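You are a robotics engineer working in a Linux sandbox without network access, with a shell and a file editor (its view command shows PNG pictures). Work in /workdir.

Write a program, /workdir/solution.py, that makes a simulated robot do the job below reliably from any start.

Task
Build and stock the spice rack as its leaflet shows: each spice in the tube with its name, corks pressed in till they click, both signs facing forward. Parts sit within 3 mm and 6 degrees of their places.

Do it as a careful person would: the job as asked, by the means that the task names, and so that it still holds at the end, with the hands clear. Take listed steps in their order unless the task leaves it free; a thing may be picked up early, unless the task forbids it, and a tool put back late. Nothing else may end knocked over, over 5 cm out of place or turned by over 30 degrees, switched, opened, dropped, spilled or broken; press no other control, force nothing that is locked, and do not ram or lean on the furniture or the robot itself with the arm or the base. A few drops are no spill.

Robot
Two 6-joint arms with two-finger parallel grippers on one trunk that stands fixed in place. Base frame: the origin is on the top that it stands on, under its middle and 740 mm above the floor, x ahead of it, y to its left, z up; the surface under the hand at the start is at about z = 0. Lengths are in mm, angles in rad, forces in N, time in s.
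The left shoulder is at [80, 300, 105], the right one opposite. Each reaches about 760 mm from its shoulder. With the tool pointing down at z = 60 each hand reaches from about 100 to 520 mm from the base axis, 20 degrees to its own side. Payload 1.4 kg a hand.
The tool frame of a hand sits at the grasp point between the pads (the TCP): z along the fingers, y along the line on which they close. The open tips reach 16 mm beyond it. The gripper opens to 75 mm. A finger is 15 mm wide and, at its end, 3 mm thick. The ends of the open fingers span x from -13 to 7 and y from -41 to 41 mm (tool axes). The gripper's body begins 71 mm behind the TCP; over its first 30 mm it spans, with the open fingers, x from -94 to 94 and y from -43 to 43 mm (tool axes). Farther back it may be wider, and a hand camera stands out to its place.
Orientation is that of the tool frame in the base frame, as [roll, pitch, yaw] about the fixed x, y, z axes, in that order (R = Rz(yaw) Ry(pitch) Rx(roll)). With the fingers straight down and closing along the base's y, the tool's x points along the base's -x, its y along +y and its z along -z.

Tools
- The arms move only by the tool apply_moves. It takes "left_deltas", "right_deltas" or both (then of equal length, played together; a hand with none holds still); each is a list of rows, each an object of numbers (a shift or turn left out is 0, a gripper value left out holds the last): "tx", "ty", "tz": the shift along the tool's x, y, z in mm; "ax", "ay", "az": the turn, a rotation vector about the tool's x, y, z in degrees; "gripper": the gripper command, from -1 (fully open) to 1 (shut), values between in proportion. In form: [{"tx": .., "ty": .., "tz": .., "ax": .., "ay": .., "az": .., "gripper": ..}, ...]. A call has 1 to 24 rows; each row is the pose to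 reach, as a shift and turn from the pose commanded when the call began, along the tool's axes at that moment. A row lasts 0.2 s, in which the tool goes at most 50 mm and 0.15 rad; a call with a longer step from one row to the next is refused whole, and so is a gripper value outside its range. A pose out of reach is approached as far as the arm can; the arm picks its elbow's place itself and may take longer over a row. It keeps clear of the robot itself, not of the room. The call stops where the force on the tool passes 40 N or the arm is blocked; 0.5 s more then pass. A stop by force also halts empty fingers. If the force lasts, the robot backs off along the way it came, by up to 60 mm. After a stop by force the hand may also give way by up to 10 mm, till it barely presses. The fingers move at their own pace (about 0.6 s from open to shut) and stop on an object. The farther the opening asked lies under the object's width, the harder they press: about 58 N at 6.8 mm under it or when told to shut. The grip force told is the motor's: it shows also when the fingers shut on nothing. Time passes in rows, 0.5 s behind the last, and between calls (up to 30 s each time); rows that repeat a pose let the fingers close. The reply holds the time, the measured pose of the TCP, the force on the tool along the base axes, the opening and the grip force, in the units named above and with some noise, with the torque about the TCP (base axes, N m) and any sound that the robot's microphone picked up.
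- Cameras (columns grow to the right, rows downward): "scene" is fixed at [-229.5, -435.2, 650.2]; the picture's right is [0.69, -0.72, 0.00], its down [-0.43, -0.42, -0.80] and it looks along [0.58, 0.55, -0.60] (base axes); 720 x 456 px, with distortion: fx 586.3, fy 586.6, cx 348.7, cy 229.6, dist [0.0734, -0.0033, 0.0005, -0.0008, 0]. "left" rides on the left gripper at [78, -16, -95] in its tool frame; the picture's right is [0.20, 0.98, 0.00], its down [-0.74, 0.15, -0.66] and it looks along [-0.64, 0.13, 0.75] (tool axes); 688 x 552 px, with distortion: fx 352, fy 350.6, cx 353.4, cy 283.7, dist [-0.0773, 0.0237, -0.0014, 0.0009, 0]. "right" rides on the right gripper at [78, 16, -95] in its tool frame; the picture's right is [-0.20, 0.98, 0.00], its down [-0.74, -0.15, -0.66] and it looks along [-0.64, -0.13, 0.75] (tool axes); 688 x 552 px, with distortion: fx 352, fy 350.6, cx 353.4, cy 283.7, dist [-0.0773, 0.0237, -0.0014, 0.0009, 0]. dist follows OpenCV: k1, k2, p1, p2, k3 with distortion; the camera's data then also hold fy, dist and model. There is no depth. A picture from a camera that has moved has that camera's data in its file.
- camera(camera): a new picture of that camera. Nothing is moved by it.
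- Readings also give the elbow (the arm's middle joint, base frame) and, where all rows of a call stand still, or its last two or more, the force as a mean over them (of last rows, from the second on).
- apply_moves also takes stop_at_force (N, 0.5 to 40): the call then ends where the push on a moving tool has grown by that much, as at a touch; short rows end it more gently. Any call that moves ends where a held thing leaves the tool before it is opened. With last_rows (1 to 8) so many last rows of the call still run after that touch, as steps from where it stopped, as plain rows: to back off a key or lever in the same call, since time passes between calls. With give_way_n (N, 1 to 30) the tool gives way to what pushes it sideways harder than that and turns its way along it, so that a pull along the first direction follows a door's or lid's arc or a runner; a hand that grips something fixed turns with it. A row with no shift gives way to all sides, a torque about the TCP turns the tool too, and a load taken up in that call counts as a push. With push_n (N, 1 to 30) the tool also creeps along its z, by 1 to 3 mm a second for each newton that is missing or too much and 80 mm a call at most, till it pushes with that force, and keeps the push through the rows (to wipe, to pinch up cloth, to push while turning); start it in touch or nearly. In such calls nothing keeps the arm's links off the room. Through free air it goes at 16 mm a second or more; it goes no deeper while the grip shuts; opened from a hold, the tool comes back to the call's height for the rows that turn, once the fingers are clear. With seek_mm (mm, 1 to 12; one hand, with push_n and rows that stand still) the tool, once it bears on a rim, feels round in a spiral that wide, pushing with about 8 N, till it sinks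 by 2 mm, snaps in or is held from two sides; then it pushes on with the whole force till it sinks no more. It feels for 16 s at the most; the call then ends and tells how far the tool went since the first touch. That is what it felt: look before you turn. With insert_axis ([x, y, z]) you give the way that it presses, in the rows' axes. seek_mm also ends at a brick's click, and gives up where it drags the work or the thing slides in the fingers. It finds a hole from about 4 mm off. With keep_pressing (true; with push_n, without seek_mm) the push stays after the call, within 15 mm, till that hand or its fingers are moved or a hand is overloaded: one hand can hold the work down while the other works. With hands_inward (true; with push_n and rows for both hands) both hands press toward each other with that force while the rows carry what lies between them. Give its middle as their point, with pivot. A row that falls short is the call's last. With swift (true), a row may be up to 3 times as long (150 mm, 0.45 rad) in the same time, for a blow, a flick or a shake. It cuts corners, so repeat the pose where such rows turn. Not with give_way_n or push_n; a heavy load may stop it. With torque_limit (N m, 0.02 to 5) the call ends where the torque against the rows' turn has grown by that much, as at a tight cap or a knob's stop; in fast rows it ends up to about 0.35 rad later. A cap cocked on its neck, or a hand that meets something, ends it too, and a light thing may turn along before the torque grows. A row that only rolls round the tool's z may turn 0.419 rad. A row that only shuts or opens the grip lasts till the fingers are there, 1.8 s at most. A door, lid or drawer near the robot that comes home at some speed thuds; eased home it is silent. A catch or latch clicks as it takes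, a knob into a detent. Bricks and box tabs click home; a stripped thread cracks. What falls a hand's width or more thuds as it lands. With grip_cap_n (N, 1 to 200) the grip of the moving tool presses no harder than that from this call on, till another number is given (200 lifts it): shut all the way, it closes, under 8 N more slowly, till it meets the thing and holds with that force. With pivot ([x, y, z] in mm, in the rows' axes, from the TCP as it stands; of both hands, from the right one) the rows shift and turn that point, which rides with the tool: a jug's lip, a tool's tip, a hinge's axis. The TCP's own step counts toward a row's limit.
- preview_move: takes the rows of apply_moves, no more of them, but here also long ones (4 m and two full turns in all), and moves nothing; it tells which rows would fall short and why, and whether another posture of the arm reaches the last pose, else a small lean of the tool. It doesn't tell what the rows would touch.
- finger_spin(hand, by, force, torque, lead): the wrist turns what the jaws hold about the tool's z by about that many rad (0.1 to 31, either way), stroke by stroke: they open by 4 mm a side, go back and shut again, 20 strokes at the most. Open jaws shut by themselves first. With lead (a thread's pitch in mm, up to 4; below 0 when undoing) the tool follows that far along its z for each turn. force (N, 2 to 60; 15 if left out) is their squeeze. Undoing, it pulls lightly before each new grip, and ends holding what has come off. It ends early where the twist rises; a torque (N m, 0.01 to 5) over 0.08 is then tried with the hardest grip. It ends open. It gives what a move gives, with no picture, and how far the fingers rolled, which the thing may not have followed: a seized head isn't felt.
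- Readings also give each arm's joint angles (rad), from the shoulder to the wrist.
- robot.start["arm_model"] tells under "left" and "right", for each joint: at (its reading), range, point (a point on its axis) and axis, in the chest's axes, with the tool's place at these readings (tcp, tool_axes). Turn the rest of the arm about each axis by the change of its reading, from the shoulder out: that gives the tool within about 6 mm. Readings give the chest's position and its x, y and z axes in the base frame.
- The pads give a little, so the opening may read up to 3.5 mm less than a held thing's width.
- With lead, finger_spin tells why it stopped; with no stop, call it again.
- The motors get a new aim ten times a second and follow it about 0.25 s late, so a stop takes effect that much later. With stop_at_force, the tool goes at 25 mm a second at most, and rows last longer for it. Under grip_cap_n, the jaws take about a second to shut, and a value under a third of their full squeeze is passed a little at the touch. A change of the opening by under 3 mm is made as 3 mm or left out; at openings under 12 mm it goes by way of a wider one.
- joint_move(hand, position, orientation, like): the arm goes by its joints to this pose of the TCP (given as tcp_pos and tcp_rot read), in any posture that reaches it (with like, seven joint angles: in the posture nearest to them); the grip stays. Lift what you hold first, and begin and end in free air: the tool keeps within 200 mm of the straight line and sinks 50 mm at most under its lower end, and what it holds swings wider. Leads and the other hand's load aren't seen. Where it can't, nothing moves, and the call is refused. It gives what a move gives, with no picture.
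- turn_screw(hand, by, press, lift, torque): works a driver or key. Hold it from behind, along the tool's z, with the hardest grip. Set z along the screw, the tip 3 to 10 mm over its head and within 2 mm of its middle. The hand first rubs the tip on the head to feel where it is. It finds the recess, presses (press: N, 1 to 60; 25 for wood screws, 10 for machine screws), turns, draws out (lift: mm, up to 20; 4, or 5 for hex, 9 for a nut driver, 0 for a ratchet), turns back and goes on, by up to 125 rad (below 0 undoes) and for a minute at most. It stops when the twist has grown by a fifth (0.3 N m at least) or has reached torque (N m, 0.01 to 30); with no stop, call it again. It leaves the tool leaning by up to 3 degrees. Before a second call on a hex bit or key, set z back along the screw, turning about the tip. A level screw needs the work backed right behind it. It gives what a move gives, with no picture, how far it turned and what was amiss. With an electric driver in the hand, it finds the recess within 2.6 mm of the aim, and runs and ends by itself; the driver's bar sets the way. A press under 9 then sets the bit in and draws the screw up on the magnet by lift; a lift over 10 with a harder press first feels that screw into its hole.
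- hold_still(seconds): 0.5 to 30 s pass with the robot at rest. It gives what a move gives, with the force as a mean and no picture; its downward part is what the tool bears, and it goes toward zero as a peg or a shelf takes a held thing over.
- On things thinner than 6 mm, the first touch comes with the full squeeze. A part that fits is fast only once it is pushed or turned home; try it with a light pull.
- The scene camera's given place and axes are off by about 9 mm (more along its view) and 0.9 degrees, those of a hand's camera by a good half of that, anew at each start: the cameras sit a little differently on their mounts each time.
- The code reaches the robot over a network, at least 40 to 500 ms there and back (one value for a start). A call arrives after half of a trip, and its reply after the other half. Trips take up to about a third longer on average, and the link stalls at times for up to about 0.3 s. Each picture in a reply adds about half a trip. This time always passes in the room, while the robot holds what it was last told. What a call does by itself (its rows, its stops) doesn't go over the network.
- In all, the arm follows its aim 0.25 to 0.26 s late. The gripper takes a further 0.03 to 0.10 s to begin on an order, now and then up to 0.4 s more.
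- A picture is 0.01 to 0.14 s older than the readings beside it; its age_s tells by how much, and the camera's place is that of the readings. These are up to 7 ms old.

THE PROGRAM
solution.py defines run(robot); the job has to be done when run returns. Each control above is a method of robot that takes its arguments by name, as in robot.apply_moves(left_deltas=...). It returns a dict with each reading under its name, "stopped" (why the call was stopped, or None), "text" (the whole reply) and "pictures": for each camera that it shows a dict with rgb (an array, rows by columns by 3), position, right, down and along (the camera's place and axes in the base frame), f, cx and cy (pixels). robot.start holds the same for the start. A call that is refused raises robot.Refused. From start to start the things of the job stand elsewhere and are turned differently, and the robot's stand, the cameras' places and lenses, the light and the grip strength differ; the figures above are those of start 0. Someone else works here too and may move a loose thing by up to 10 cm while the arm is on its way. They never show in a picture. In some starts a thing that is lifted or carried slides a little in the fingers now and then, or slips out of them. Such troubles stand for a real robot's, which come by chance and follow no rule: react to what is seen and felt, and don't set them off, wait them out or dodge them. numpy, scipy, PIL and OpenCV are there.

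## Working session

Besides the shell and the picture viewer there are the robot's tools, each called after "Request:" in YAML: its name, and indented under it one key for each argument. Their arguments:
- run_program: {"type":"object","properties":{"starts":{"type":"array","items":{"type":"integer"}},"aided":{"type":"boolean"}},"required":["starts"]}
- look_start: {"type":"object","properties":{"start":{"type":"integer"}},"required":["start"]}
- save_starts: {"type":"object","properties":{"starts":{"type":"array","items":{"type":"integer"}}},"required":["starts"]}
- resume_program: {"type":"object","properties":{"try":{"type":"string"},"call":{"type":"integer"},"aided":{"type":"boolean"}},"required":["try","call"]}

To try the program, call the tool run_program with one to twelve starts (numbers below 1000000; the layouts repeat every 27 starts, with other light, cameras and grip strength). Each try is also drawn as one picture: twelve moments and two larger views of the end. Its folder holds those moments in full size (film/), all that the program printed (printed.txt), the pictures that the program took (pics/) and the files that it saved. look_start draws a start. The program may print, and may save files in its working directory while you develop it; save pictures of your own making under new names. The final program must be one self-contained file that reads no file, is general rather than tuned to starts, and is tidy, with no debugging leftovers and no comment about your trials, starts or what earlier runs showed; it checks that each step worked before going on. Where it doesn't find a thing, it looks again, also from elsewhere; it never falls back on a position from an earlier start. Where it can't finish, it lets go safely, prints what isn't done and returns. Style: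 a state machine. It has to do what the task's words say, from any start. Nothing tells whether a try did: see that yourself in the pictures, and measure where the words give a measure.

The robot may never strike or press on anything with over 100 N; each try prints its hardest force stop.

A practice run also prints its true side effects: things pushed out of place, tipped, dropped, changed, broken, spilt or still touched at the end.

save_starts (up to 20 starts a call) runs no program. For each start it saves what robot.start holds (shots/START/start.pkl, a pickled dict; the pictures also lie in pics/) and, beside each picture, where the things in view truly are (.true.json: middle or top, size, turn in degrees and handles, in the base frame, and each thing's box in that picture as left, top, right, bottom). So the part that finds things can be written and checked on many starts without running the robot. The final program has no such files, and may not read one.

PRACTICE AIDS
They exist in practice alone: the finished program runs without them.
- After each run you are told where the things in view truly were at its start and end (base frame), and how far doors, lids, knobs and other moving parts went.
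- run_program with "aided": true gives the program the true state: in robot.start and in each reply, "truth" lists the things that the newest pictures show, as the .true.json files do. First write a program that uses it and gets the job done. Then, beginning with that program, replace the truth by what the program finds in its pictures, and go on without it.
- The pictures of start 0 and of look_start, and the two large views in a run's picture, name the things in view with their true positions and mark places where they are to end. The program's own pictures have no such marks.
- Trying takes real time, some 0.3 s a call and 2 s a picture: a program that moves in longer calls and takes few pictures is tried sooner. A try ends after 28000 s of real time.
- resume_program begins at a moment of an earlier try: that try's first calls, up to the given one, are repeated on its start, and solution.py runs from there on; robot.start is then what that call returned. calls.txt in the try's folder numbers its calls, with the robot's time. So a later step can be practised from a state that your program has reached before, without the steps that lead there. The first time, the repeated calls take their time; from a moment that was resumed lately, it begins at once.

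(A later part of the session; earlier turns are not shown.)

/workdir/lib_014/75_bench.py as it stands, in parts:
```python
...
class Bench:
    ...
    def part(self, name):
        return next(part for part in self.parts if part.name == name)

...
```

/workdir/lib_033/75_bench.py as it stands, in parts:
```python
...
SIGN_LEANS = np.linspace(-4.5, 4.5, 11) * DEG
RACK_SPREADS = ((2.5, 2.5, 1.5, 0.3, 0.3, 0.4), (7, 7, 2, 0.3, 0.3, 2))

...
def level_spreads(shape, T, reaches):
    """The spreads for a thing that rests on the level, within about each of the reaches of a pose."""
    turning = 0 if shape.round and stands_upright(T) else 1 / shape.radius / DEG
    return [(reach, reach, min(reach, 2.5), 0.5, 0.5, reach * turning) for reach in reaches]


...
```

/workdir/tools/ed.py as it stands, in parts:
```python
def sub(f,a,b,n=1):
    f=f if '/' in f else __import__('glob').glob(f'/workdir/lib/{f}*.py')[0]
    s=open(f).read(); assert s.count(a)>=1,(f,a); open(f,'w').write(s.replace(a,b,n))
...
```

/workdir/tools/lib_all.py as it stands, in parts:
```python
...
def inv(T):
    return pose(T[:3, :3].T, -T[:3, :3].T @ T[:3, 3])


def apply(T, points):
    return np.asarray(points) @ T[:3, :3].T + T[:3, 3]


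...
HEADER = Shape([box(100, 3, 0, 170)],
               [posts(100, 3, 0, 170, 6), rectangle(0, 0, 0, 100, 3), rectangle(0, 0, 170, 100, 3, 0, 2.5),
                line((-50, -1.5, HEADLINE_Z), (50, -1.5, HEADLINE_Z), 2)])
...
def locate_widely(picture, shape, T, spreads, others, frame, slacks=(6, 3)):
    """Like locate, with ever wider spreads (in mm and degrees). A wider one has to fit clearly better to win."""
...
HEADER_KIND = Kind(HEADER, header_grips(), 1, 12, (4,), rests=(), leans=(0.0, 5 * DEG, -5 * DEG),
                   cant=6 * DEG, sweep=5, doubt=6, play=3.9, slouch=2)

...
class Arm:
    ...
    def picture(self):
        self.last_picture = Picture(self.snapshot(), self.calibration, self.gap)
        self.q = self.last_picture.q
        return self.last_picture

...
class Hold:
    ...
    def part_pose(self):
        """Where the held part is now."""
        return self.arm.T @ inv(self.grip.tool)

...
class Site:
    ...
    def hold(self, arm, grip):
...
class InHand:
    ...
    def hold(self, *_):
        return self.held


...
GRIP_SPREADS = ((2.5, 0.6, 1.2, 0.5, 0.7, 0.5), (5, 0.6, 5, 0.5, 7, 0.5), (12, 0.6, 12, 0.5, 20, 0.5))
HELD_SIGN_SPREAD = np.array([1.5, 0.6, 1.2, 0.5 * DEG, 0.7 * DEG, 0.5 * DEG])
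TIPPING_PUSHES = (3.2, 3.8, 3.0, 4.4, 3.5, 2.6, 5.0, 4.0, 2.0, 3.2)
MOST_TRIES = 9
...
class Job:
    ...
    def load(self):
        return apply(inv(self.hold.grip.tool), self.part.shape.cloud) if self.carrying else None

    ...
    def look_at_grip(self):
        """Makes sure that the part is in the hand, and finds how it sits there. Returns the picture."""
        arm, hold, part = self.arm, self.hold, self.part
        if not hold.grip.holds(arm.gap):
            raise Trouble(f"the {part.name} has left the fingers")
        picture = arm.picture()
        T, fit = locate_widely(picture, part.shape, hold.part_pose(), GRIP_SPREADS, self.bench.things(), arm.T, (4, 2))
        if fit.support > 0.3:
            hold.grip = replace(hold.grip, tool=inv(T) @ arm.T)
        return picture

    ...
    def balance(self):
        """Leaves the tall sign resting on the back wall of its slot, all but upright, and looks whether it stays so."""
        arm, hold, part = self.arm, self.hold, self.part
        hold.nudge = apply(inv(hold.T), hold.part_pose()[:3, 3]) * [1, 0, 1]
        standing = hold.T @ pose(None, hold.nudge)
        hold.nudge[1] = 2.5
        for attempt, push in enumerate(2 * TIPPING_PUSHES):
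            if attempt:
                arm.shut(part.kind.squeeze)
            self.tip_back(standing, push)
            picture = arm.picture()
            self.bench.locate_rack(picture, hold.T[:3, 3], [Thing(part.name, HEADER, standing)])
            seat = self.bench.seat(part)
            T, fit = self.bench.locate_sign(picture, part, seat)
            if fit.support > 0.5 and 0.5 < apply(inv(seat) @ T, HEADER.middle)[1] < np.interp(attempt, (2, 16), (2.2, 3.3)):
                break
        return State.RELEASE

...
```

```bash
cd /workdir && cat lib/65_find.py; sleep 120; cat /tmp/a.txt /tmp/b.txt
```

```text
# ---------------------------------------------------------------------------------------------
# Finding things
# ---------------------------------------------------------------------------------------------

CELL = 2.5


class Overview:
    """What a set of pictures shows of a patch of the table, in level layers."""

    def __init__(self, pictures, low, high):
        self.pictures = pictures
        self.low = np.array(low, float)
        self.xy = np.stack(np.meshgrid(*(np.arange(a, b, CELL) for a, b in zip(low, high))), -1).astype(np.float32)
        self.layers = {}

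    def views(self, z):
        """Each picture laid on the level at that height, with a weight for each cell."""
        points = self.points(z)
        for picture in self.pictures:
            uv = picture.project(points).astype(np.float32)
            weight = picture.shows(uv) * np.clip(2.5 - norm(points - picture.T[:3, 3]) / 300, 0, 1)
            if weight.any():
                soft = cv2.GaussianBlur(picture.rgb, (0, 0), 1.1).astype(np.float32)
                yield cv2.remap(soft, uv, None, cv2.INTER_LINEAR), cv2.erode(weight.astype(np.float32), None)

    def edges(self, z):
        """For each orientation, how well the pictures agree on an edge at that height, in hundredths."""
        if z not in self.layers:
            total, count = np.zeros((ORIENTATIONS, *self.xy.shape[:2]), np.float32), 0.5
            for image, weight in self.views(z):
                total += edge_maps(image, 0.05) * weight
                count = count + weight
            self.layers[z] = np.rint([e - cv2.GaussianBlur(e, (0, 0), 3) for e in 100 * total / count]).astype(np.int8)
        return self.layers[z]

    def points(self, z):
        return np.dstack([self.xy, np.full(self.xy.shape[:2], z, np.float32)])

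    def likeness(self, z):
        """How alike the pictures' patterns are at that height."""
        total = squares = weights = pairs = 0
        for image, weight in self.views(z):
            pattern = cv2.log(image + 20)
            pattern -= cv2.GaussianBlur(pattern, (0, 0), 2)
            power = cv2.transform(pattern * pattern, np.ones((1, 3)))
            gain = weight / np.sqrt(cv2.GaussianBlur(power, (0, 0), 2) + 0.04 ** 2)
            total, squares = total + pattern * gain[..., None], squares + power * gain ** 2
            weights, pairs = weights + weight, pairs + 2 * weights * weight
        return cv2.GaussianBlur(((total ** 2).sum(2) - squares) / (pairs + 6), (0, 0), 1.5)

    def heights(self):
        """The height of whatever stands on the table, where it is clear; elsewhere zero."""
        levels = np.arange(0, 151, 6, dtype=np.uint8)
        likeness = np.array([self.likeness(z) for z in levels])
        height = levels[likeness.argmax(0)]
        even = cv2.absdiff(height, cv2.medianBlur(height, 5)) <= 6
        patches, _ = ndimage.label(even & (height > 6) & (likeness.max(0) > np.maximum(0.27, likeness[0] + 0.1)))
        return height * ((patches > 0) & (np.bincount(patches.ravel())[patches] >= 30))

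    def coloured(self):
        """Where most pictures show something that is more strongly coloured than the table."""
        views = [(np.ptp(np.log(image + 20), axis=2), weight > 0) for image, weight in self.views(0)]
        usual = np.median(np.concatenate([depth[seen] for depth, seen in views]))
        return sum(((depth > usual + 0.25) - 0.6) * seen for depth, seen in views) > 0

    def matches(self, edges, turns, count, known):
        """The best places for level edge samples that known things leave free, as scores and poses on the table."""
        edges = edges[np.abs(edges[:, 5]) < 0.4]
        edges = edges[::len(edges) // 150 + 1]
        reach = norm(edges[:, :2]).max()
        pad = int(reach / CELL) + 2
        heights = 3 * np.rint(edges[:, 2] / 3)
        layers = {z: np.pad(self.edges(z), ((0, 0), (pad, pad), (pad, pad))) for z in set(heights)}
        h, w = self.xy.shape[:2]
        best, best_angle = np.zeros((h, w), np.int16), np.zeros((h, w))
        for angle in np.arange(0, 2 * math.pi / turns, 1.4 * CELL / reach):
            cells = np.rint(edges[:, :3] @ rot_z(angle).T / CELL).astype(int) + pad
            ks = np.rint((np.arctan2(edges[:, 4], edges[:, 3]) + angle) * ORIENTATIONS / math.pi).astype(int) % ORIENTATIONS
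            score = np.zeros_like(best)
            for (i, j, _), k, z in zip(cells, ks, heights):
                score += layers[z][k, j:j + h, i:i + w]
            best_angle[score > best] = angle
            best = np.maximum(best, score)
        peaks = np.argwhere((best == ndimage.maximum_filter(best, 9)) & (best > 0))
        for thing in known:
            peaks = peaks[thing.shape.distance(apply(inv(thing.T), self.points(5)[tuple(peaks.T)])) > 7]
        peaks = peaks[np.argsort(-best[tuple(peaks.T)])[:count]]
        return [(int(best[j, i]), pose(rot_z(best_angle[j, i]), (*self.xy[j, i], 0))) for j, i in peaks]


def best_views(pictures, shape, T, others, count=6):
    """The pictures of one hand that show most of a thing, and from nearest."""
    points = apply(T, shape.cloud[::len(shape.cloud) // 30 + 1])
    near = [p for p in pictures if p.shows(p.project(points)).any()]
    worth = {p: in_sight(p, points, others).mean() ** 2 / norm(p.T[:3, 3] - points.mean(0)) for p in near}
    good = sorted((p for p in near if worth[p] > 0.2 * max(worth.values())), key=worth.get, reverse=True)
    return max(([p for p in good if p.hand == hand][:count] for hand in SIDE), key=lambda ps: sum(map(worth.get, ps[:3])))


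def tint_at(pictures, shape, T, others, points=None):
    """The median colour of a thing's skin, as the logarithms of green and of blue over red."""
    points = shape.skin if points is None else points
    colours = [np.ones((1, 3))]
    for p in pictures:
        near_side = apply(T, points[~shape.blocks(apply(inv(T), p.T[:3, 3]), points, -0.05)])
        colours.append(sample(p.smooth(), p.project(near_side[in_sight(p, near_side, others)])))
    colour = np.log(np.vstack(colours) + 8)
    return np.median(colour[:, 1:] - colour[:, :1], 0)


@dataclass
class Sighting:
    T: np.ndarray
    middle: np.ndarray
    support: float
    in_view: bool
    tint: np.ndarray


def distinct(sightings):
    """The best sighting of each thing, the clearest first."""
    best = sorted(sightings, key=lambda seen: -seen.support)
    return [seen for n, seen in enumerate(best) if all(norm(seen.middle - other.middle) > 25 for other in best[:n])]


def stands_upright(T):
    return abs(T[2, 2]) > 0.99


def examine(pictures, shape, T, others, reach=3.0, rise=0.7):
    """Fits a thing that rests within about reach of a pose, and about rise of its height."""
    views = best_views(pictures, shape, T, others)
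    level = pose(None, apply(T, shape.middle))
    turning = 0 if shape.round and stands_upright(T) else reach / shape.radius
    T, fit = locate(views, shape, T, np.array([reach, reach, rise, 0, 0, turning]), others, (6, 3), level)
    support = fit.support * min(1.0, fit.count / 60)
    return Sighting(T, apply(T, shape.middle), support, fit.count >= 60, tint_at(views, shape, T, others))


def from_above(shape, rest):
    """The edge samples of a thing at rest, as seen from high over it."""
    edges = shape.outline(apply(inv(rest), 1e4 * Z + X))
    return np.c_[apply(rest, edges[:, :3]), edges[:, 3:] @ rest[:3, :3].T]


def find_leaflets(points, known):
    """The leaflets that lean back behind the work, as slabs through the features of their print."""
    points = points[(points[:, 2] > 25) & (norm(points[:, :2]) < 1100)]
    for thing in known:
        points = points[thing.shape.distance(apply(inv(thing.T), points)) > 15]
    slabs = []
    while (plane := best_plane(points, unit([-1, 0, 0.6]), 17 * DEG, 1.5)) is not None:
        off = np.abs(points @ plane[:3] - plane[3])
        on, points = points[off < 2.5], points[off > 4]
        side = unit(np.cross(Z, plane[:3]))
        frame = pose(np.c_[side, -plane[:3], np.cross(plane[:3], side)], X * plane[3] / plane[0])
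        on = apply(inv(frame), on)
        on = on[np.argsort(on[:, 0])]
        for run in np.split(on, np.flatnonzero(np.diff(on[:, 0]) > 90) + 1):
            if len(run) >= 15 and np.ptp(run[:, 2]) > 60:
                slab = box(np.ptp(run[:, 0]) + 90, 12, 0, max(run[:, 2].max() + 50, 330), run[[0, -1], 0].mean(), 5)
                slabs.append(Thing("leaflet", Shape([slab]), frame))
    return slabs


class Clutter:
    """Whatever else stands on the table, as a field of distances. It serves in place of a shape.

    Thin tops don't show in the heights, so the room over anything counts as tight.
    """
    STEP = 2 * CELL

    def __init__(self, low, heights):
        heights = ndimage.maximum_filter(heights, 3)[::2, ::2].T
        self.low = np.r_[low, 0]
        levels = np.arange(0, 221, self.STEP)
        free = (heights[:, :, None] == 0) | (heights[:, :, None] + 3 < levels)
        free[0, 0, 0] = False
        beside = ndimage.distance_transform_edt(free[:, :, 0])[:, :, None] * self.STEP
        over = np.hypot(np.maximum(beside - 15, 0), np.maximum(levels - 140, 0))
        self.field = np.minimum(ndimage.distance_transform_edt(free) * self.STEP, 10 + over).astype(np.float32)
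        self.middle = self.low + self.STEP * np.array(free.shape) / 2
        self.radius = norm(self.middle - self.low)

    def distance(self, points):
        cells = np.clip((points - self.low) / self.STEP + 0.5, 0, np.array(self.field.shape) - 1).astype(int)
        return self.field[tuple(np.moveaxis(cells, -1, 0))]

    def hides(self, eye, points):
        return np.any([self.distance(points + share * (eye - points)) == 0 for share in np.linspace(0.08, 0.7, 12)], 0)

030_start125 [1.   3.33 3.   3.53 0.87 1.73 3.4  0.89 1.62 3.33 0.89 1.57]
030_start125 [1.   1.34 1.   0.92 0.9  1.9  0.86 0.91 1.74 0.8  0.91 1.7 ]
030_start125 [0.   1.34 1.   0.98 0.91 1.9  1.03 0.91 1.4  1.02 0.91 1.4 ]
030_start128 [1.   0.98 1.   2.71 0.76 2.37 1.42 0.76 0.14 1.42 0.75 0.23]
030_start128 [ 0.    0.98  1.    1.28  0.66  2.02  0.09  0.65 -0.82  0.08  0.65 -0.84]
030_start132 [1.   1.65 1.   1.83 0.88 2.95 1.69 0.85 3.09 1.67 0.84 3.06]
030_start132 [0.   1.65 1.   2.02 0.9  2.1  1.81 0.85 2.09 1.79 0.84 2.04]
030_start135 [1.   2.64 1.   2.63 0.87 2.57 2.05 0.84 2.18 1.9  0.83 2.  ]
030_start135 [1.   1.65 1.   1.87 0.83 2.06 1.18 0.84 1.42 1.11 0.84 1.33]
030_start135 [0.   1.65 1.   1.91 0.89 0.71 1.43 0.84 0.4  1.46 0.84 0.43]
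030_start138 [1.   1.34 1.   2.35 0.79 2.17 1.83 0.82 1.38 1.78 0.82 1.33]
030_start138 [ 0.    1.34  1.   -5.4   0.37  2.23 -5.59  0.33  1.31 -5.48  0.32  1.32]
030_start138 [ 0.   -2.09  1.   -6.    0.58 -1.16 -6.82  0.59 -2.88 -6.66  0.59 -2.57]
030_start138 [ 0.   -0.84  4.    1.33  0.61  0.46  0.59  0.7  -1.52  0.77  0.71 -0.93]
030_start138 [ 0.   -0.95  2.    0.15  0.59 -0.12 -0.57  0.59 -1.75 -0.38  0.6  -1.38]
030_start138 [ 0.   -0.64  2.   -0.31  0.69  0.01 -0.7   0.65 -1.21 -0.68  0.67 -1.  ]
030_start138 [ 0.    1.86  2.   -5.34  0.64  2.29 -6.04  0.65  0.64 -5.91  0.64  1.01]
030_start138 [ 0.   -1.26  4.   -5.31  0.56  0.05 -1.37  0.52 -1.39 -1.17  0.51 -0.95]
030_start138 [ 0.   -1.26  2.   -1.33  0.58 -0.13 -2.13  0.62 -1.66 -1.95  0.62 -1.31]
030_start138 [1.   1.65 1.   2.42 0.78 4.2  1.81 0.8  2.79 1.85 0.8  3.  ]
030_start138 [0.   1.65 1.   2.64 0.83 4.68 1.84 0.85 2.59 1.88 0.84 2.83]
030_start138 [ 0.    0.35  1.    1.91  0.63  1.49  1.17  0.62 -0.1   1.31  0.62  0.19]
030_start138 [ 0.   -0.48  6.    0.59  0.5   0.81 -6.36  0.58 -1.09 -6.1   0.58 -0.53]
030_start138 [ 0.   -0.48  0.    0.62  0.75  0.57 -0.19  0.71 -1.19 -0.02  0.72 -0.86]
030_start138 [ 0.   -0.48  1.   -0.1   0.65  0.53 -0.88  0.68 -1.25 -0.71  0.68 -0.84]
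030_start138 [ 0.   -1.11  0.    0.08  0.62  0.7  -0.59  0.69 -1.   -0.47  0.68 -0.73]
030_start138 [ 0.   -0.12  5.    1.18  0.61  1.53  0.48  0.6  -0.2   0.58  0.6   0.15]
030_start138 [ 0.   -0.79  1.    0.71  0.74  1.08 -0.17  0.67 -0.91  0.05  0.69 -0.48]
030_start138 [1.   2.33 2.   3.84 0.78 4.98 3.19 0.79 3.6  3.24 0.79 3.73]
030_start138 [1.   3.47 2.   3.9  0.79 4.64 3.33 0.8  3.33 3.39 0.8  3.47]
030_start138 [1.   2.33 2.   3.05 0.73 4.61 2.43 0.75 3.24 2.48 0.75 3.36]
030_start138 [1.   3.31 2.   4.27 0.78 5.4  3.6  0.81 4.05 3.66 0.8  4.18]
030_start138 [1.   2.33 2.   3.16 0.77 4.72 2.5  0.78 3.26 2.56 0.78 3.43]
030_start138 [0.   2.33 2.   3.34 0.84 5.   2.38 0.86 2.6  2.57 0.86 2.88]
030_start148 [1.   2.11 1.   2.29 0.92 3.74 2.27 0.92 3.43 2.26 0.91 3.37]
030_start148 [0.   2.11 1.   2.53 0.88 3.63 2.67 0.84 2.61 2.63 0.84 2.6 ]
031_start137 [1.   2.1  1.   2.66 0.82 3.3  2.71 0.78 2.77 2.7  0.77 2.76]
031_start137 [1.   2.1  2.   3.32 0.82 3.34 3.39 0.83 2.84 3.38 0.83 2.82]
031_start137 [1.   2.1  2.   2.94 0.82 2.22 3.02 0.82 1.69 3.   0.81 1.67]
031_start137 [1.   2.62 2.   3.66 0.81 3.44 3.69 0.8  2.87 3.69 0.8  2.84]
031_start137 [1.   2.36 2.   3.29 0.82 3.4  3.3  0.81 2.88 3.36 0.83 2.86]
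031_start137 [1.   3.59 3.   4.55 0.83 2.44 4.57 0.85 1.9  4.56 0.85 1.87]
031_start137 [1.   2.62 2.   3.5  0.85 2.69 3.54 0.84 2.15 3.52 0.83 2.13]
031_start137 [1.   2.36 2.   3.2  0.8  3.64 3.25 0.8  3.12 3.25 0.8  3.09]
031_start137 [1.   1.14 1.   2.14 0.82 3.66 2.28 0.81 3.14 2.28 0.81 3.13]
031_start137 [0.   1.14 1.   2.36 0.89 2.8  2.44 0.87 1.8  2.43 0.87 1.75]
031_start140 [1.   2.01 1.   2.66 0.69 2.83 1.66 0.7  1.57 1.52 0.71 1.34]
031_start140 [1.   1.01 1.   2.37 0.68 3.09 1.41 0.69 1.87 1.24 0.71 1.62]
031_start140 [0.   1.01 1.   1.48 0.73 2.18 1.21 0.82 2.38 1.21 0.81 2.36]
031_start143 [1.   1.49 1.   2.62 0.73 4.36 2.34 0.72 3.83 2.25 0.73 3.72]
031_start143 [0.   1.49 1.   2.08 0.82 1.45 2.04 0.75 0.85 2.02 0.77 0.94]
031_start146 [1.   5.04 3.   4.46 0.81 3.23 4.31 0.83 2.64 4.29 0.83 2.6 ]
031_start146 [1.   2.05 1.   1.4  0.77 3.33 1.52 0.79 2.79 1.31 0.79 2.62]
031_start146 [0.   2.05 1.   1.62 0.88 0.9  1.52 0.87 0.16 1.5  0.87 0.1 ]
031_start150 [ 1.   -2.98  2.   -2.45  0.85  1.17 -2.57  0.74  0.95 -2.58  0.73  0.91]
031_start150 [1.   1.01 1.   2.11 0.93 1.29 2.03 0.91 1.04 2.01 0.91 0.99]
031_start150 [ 0.    1.01  1.    2.1   0.89 -0.85  2.11  0.87 -1.24  2.11  0.87 -1.23]
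031_start154 [1.   3.01 2.   2.6  0.91 3.66 2.65 0.91 3.02 2.55 0.91 2.91]
031_start154 [1.   3.01 2.   2.72 0.92 5.57 2.84 0.92 4.98 2.83 0.92 4.93]
031_start154 [1.   3.01 1.   2.43 0.92 3.98 2.42 0.92 3.3  2.4  0.92 3.21]
031_start154 [0.   3.01 1.   2.56 0.85 3.25 2.66 0.85 2.24 2.66 0.83 2.12]
030_start130 [1.   0.98 1.   1.91 0.94 2.6  1.94 0.94 2.38 1.93 0.93 2.32]
030_start130 [ 0.    0.98  1.    2.03  0.93  0.55  2.21  0.92 -0.04  2.21  0.91 -0.14]
030_start134 [1.   1.14 1.   1.7  0.91 3.41 1.72 0.91 3.59 1.71 0.91 3.59]
030_start134 [0.   1.14 1.   1.72 0.91 0.54 1.74 0.91 0.5  1.72 0.92 0.4 ]
030_start136 [1.   1.46 1.   2.01 0.89 2.73 2.01 0.89 2.63 1.94 0.89 2.54]
030_start136 [0.   1.46 1.   2.16 0.89 0.78 2.2  0.88 0.63 2.13 0.88 0.53]
030_start141 [1.   1.39 1.   1.98 0.83 3.49 1.15 0.83 2.1  1.17 0.82 2.15]
030_start141 [0.   1.39 1.   1.7  0.82 1.47 1.29 0.82 0.87 1.28 0.82 0.86]
030_start141 [ 0.   -0.52  0.   -0.6   0.58 -0.59 -0.76  0.67 -1.15 -0.79  0.67 -1.24]
030_start141 [ 0.   -0.89  6.   -1.09  0.65 -1.04 -1.15  0.62 -1.58 -1.23  0.58 -1.72]
030_start141 [ 0.   -0.81  1.   -0.85  0.73 -1.29 -0.92  0.73 -1.43 -0.94  0.73 -1.52]
030_start141 [1.   1.39 1.   1.4  0.87 3.46 1.27 0.87 3.12 1.24 0.87 3.05]
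030_start141 [0.   1.39 1.   1.23 0.83 1.32 1.26 0.84 0.34 1.29 0.82 0.33]
030_start141 [ 0.   -2.43  0.   -1.2   0.35 -1.55 -1.5   0.57 -1.94 -1.55  0.6  -2.07]
030_start141 [ 0.   -0.31  6.   -0.63  0.63  0.   -0.7   0.55 -0.74 -0.69  0.55 -0.72]
030_start141 [ 0.   -1.47  1.   -1.2   0.8  -1.58 -1.28  0.81 -1.78 -1.29  0.81 -1.86]
030_start141 [1.   3.89 3.   4.22 0.66 2.56 4.08 0.75 2.31 4.06 0.77 2.24]
030_start141 [1.   1.39 1.   1.44 0.87 2.61 1.33 0.88 2.24 1.23 0.87 2.13]
030_start141 [ 0.    1.39  1.    1.36  0.83  0.86  1.25  0.82 -0.44  1.43  0.8  -0.36]
030_start149 [1.   4.03 3.   5.08 0.62 1.84 3.68 0.72 0.18 3.74 0.72 0.27]
030_start149 [ 1.    3.03  2.    3.87  0.77  1.36  2.46  0.75 -0.14  2.54  0.75 -0.02]
030_start149 [ 1.   -3.97  3.   -3.5   0.74  1.72 -5.2   0.76 -0.56 -5.13  0.76 -0.46]
030_start149 [ 1.   -3.99  3.   -3.14  0.79  1.79 -4.94  0.76 -0.35 -4.84  0.76 -0.22]
030_start149 [ 1.   -3.99  3.   -2.86  0.78  2.14 -4.48  0.76  0.22 -4.44  0.77  0.29]
030_start149 [ 1.   -3.99  3.   -3.13  0.82  1.69 -4.84  0.8  -0.21 -4.78  0.8  -0.14]
030_start149 [1.   1.99 1.   3.08 0.78 2.24 1.82 0.76 0.56 1.88 0.76 0.64]
030_start149 [ 1.    1.99  1.    2.46  0.79  1.36  1.06  0.78 -0.4   1.18  0.78 -0.3 ]
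030_start149 [ 1.   -4.    3.   -3.09  0.83  1.72 -4.81  0.82 -0.19 -4.76  0.83 -0.11]
030_start149 [1.   3.01 2.   3.72 0.75 1.84 2.43 0.74 0.26 2.5  0.74 0.36]
030_start149 [ 0.    3.01  2.   -5.31  0.35  0.74 -6.44  0.38 -1.17 -6.57  0.47 -1.15]
030_start149 [ 0.   -0.01  1.   -1.81  0.36  1.37 -3.3   0.44 -0.28 -3.27  0.44 -0.23]
030_start149 [ 0.   -2.94  7.    6.05  0.36 -1.18  4.68  0.43 -3.15  4.78  0.44 -2.97]
030_start149 [ 0.   -1.97  2.   -0.73  0.82 -1.01 -2.23  0.74 -2.29 -2.17  0.74 -2.22]
030_start149 [1.   4.03 2.   4.38 0.69 2.19 3.14 0.69 1.06 3.07 0.69 0.97]
030_start149 [1.   2.03 1.   2.35 0.78 2.37 1.09 0.72 1.17 1.03 0.72 1.1 ]
030_start149 [1.   2.03 1.   3.11 0.73 2.66 1.47 0.68 0.91 1.54 0.66 1.04]
030_start149 [1.   3.03 2.   3.73 0.78 2.21 2.43 0.7  1.07 2.36 0.7  0.99]
030_start149 [1.   2.03 1.   2.86 0.78 2.4  1.65 0.72 1.28 1.58 0.72 1.18]
030_start149 [1.   3.03 2.   3.75 0.71 2.85 2.47 0.66 1.68 2.41 0.66 1.61]
030_start149 [1.   3.03 2.   3.71 0.73 2.33 2.52 0.69 1.11 2.45 0.69 1.02]
030_start149 [1.   2.03 1.   2.82 0.77 2.41 1.53 0.7  1.13 1.51 0.7  1.08]
030_start149 [ 1.    0.03  0.    0.85  0.81  1.92 -0.53  0.77  0.49 -0.54  0.77  0.47]
030_start149 [ 0.    0.03  0.    0.01  0.51  1.14 -0.61  0.73  0.94 -0.48  0.73  0.94]
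031_start139 [1.   3.21 2.   3.2  0.83 4.4  3.12 0.84 3.79 3.15 0.84 3.84]
031_start139 [1.   4.31 3.   4.72 0.82 4.69 4.25 0.84 3.71 4.19 0.84 3.62]
031_start139 [1.   3.31 2.   2.82 0.8  5.07 2.43 0.8  4.21 2.4  0.8  4.12]
031_start139 [1.   3.31 2.   3.1  0.82 4.01 3.06 0.84 3.42 3.04 0.84 3.38]
031_start139 [1.   2.32 2.   2.02 0.78 3.48 2.39 0.78 3.27 2.58 0.78 3.57]
031_start139 [1.   2.32 2.   1.88 0.74 3.92 1.82 0.76 3.43 1.75 0.77 3.26]
031_start139 [0.   2.32 2.   1.87 0.8  2.97 1.82 0.81 2.39 1.8  0.81 2.33]
031_start142 [1.   4.05 3.   4.08 0.86 5.7  4.16 0.87 5.34 4.14 0.87 5.27]
031_start142 [1.   4.05 2.   3.61 0.77 5.72 3.76 0.83 5.32 3.8  0.84 5.33]
031_start142 [1.   2.   2.   2.88 0.79 5.54 3.07 0.83 5.21 3.06 0.83 5.16]
031_start142 [1.   4.05 3.   4.03 0.79 5.6  4.05 0.84 5.16 4.31 0.85 5.37]
031_start142 [1.   3.   2.   3.19 0.79 5.79 3.25 0.82 5.27 3.35 0.83 5.37]
031_start142 [1.   2.   1.   2.22 0.78 4.87 2.25 0.81 4.42 2.6  0.79 4.72]
031_start142 [0.   2.   1.   2.36 0.89 5.65 2.54 0.89 4.81 2.46 0.88 4.66]
031_start145 [1.   2.09 1.   2.19 0.88 3.6  2.   0.81 3.38 1.91 0.81 3.26]
031_start145 [0.   2.09 1.   2.21 0.87 2.62 2.07 0.84 2.12 2.05 0.85 2.04]
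031_start147 [1.   2.03 2.   3.29 0.88 2.64 3.25 0.88 2.64 3.22 0.87 2.6 ]
031_start147 [1.   1.01 1.   1.89 0.87 2.3  1.8  0.86 2.26 1.76 0.86 2.19]
031_start147 [0.   1.01 1.   1.92 0.86 1.1  1.87 0.83 0.84 1.86 0.83 0.78]
031_start153 [1.   1.05 1.   2.75 0.79 3.03 1.32 0.81 0.84 1.14 0.81 0.63]
031_start153 [1.   1.05 1.   3.07 0.78 2.73 1.63 0.79 0.62 1.5  0.79 0.37]
031_start153 [1.   1.05 1.   2.95 0.79 2.42 1.46 0.78 0.25 1.32 0.78 0.1 ]
031_start153 [1.   2.05 1.   3.75 0.77 2.72 2.39 0.78 0.69 2.19 0.78 0.44]
031_start153 [1.   1.05 1.   2.88 0.79 3.31 1.47 0.81 1.12 1.22 0.81 0.97]
031_start153 [1.   2.05 1.   4.04 0.77 3.43 2.48 0.8  1.21 2.3  0.8  1.  ]
031_start153 [1.   4.05 3.   5.58 0.71 3.41 4.13 0.74 1.4  3.87 0.73 1.13]
031_start153 [ 1.    0.05  0.    1.29  0.81  4.09 -0.13  0.84  2.02 -0.37  0.84  1.75]
031_start153 [ 0.   -1.95  1.   -1.01  0.73  2.87 -1.99  0.84  2.   -1.99  0.84  2.  ]
031_start181 [1.   5.08 3.   4.4  0.85 4.07 4.33 0.86 3.55 4.32 0.86 3.43]
031_start181 [1.   3.05 2.   2.43 0.84 4.56 2.38 0.85 3.97 2.42 0.85 3.85]
031_start181 [0.   3.05 2.   2.5  0.84 3.78 2.49 0.84 2.97 2.47 0.84 2.89]
```

```bash
cd /workdir && python - <<'E'
import pickle,glob,numpy as np
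np.set_printoptions(precision=2,suppress=True)
R=[]
for f in sorted(glob.glob('view/hl_*.pkl')):
    a=np.array(pickle.load(open(f,'rb')),float)
    if not len(a): continue
    a=a[a[:,0]==1]
    if len(a): R.append(np.r_[(a[:,[3,6,9]]-a[:,[1]]).mean(0),(a[:,[8,11]]-a[:,[5]]).mean(0)])
R=np.array(R);print(len(R),'lean bias old,new,new.15 | finger shift',R.mean(0),R.std(0))
E
```

```text
23 lean bias old,new,new.15 | finger shift [ 0.48  0.15  0.12 -0.62 -0.68] [0.65 0.53 0.54 0.64 0.64]
```

```bash
cd /workdir && cat > /tmp/e1.py <<'E'
from ed import *
sub('75','RACK_SPREADS = ((2.5, 2.5, 1.5, 0.3, 0.3, 0.4), (7, 7, 2, 0.3, 0.3, 2))','RACK_SPREADS = ((2.5, 2.5, 1.5, 0.15, 0.15, 0.4), (7, 7, 2, 0.15, 0.15, 2))')
sub('75','min(reach, 2.5), 0.5, 0.5, reach * turning)','min(reach, 2.5), 0.15, 0.15, reach * turning)')
sub('90','HELD_SIGN_SPREAD =','SPICE_SPREADS = ((2.5, 0.6, 1.2, 0.05, 0.05, 0.05), *GRIP_SPREADS[1:])\nHELD_SIGN_SPREAD =')
sub('90','''        T, fit = locate_widely(picture, part.shape, hold.part_pose(), GRIP_SPREADS, self''','''        spreads = SPICE_SPREADS if part.kind.drop else GRIP_SPREADS
        T, fit = locate_widely(picture, part.shape, hold.part_pose(), spreads, self''')
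sub('90','''and finds how it sits there. Returns the picture."""''','''and finds how it sits there. Returns the picture.

        The uneven outline of a spice doesn't tell a slight lean, which would make it skip when it lands.
        """''')
sub('90','TIPPING_PUSHES = (3.2, 3.8, 3.0, 4.4, 3.5, 2.6, 5.0, 4.0, 2.0, 3.2)','TIPPING_PUSHES = (2.6, 3.2, 2.4, 3.8, 2.9, 2.0, 4.4, 3.4, 1.4, 2.6)')
sub('90','hold.nudge[1] = 2.5','hold.nudge[1] = 2.0')
sub('90','0.5 < apply(inv(seat) @ T, HEADER.middle)[1] < np.interp(attempt, (2, 16), (2.2, 3.3))','0.2 < apply(inv(seat) @ T, HEADER.middle)[1] < np.interp(attempt, (2, 16), (2.0, 2.9))')
sub('60','play=3.9, slouch=2)','play=3.9, slouch=1.5)')
E
PYTHONPATH=tools python /tmp/e1.py; grep -n "tube_sway" -A6 lib/75_bench.py | head -12; grep -h "sway \[" runs/039_*/trace.txt | tr -d '[]' | awk '{x+=$2;y+=$3;xx+=$2*$2;yy+=$3*$3;n++}END{print x/n,y/n,sqrt(xx/n-(x/n)^2),sqrt(yy/n-(y/n)^2)}'; tools/build.sh dev
```

```text
282:    def tube_sway(self, picture, tube, others):
283-        """How far the mouth of a tube in the rack is off its place."""
284-        spread = np.array([0.5, 0.5, 0.2, 0.8 * DEG, 0.8 * DEG, 0])
285-        T, fit = locate([picture], TUBE, tube.T, spread, [*self.things(tube), *others], (4, 2))
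286-        return (apply(T, TUBE.height * Z) - apply(tube.T, TUBE.height * Z)) * [1, 1, 0] * (fit.support > 0.3)
287-
288-    def judge(self, parts, pictures):
0.644444 0.0377778 0.476354 0.511551
```

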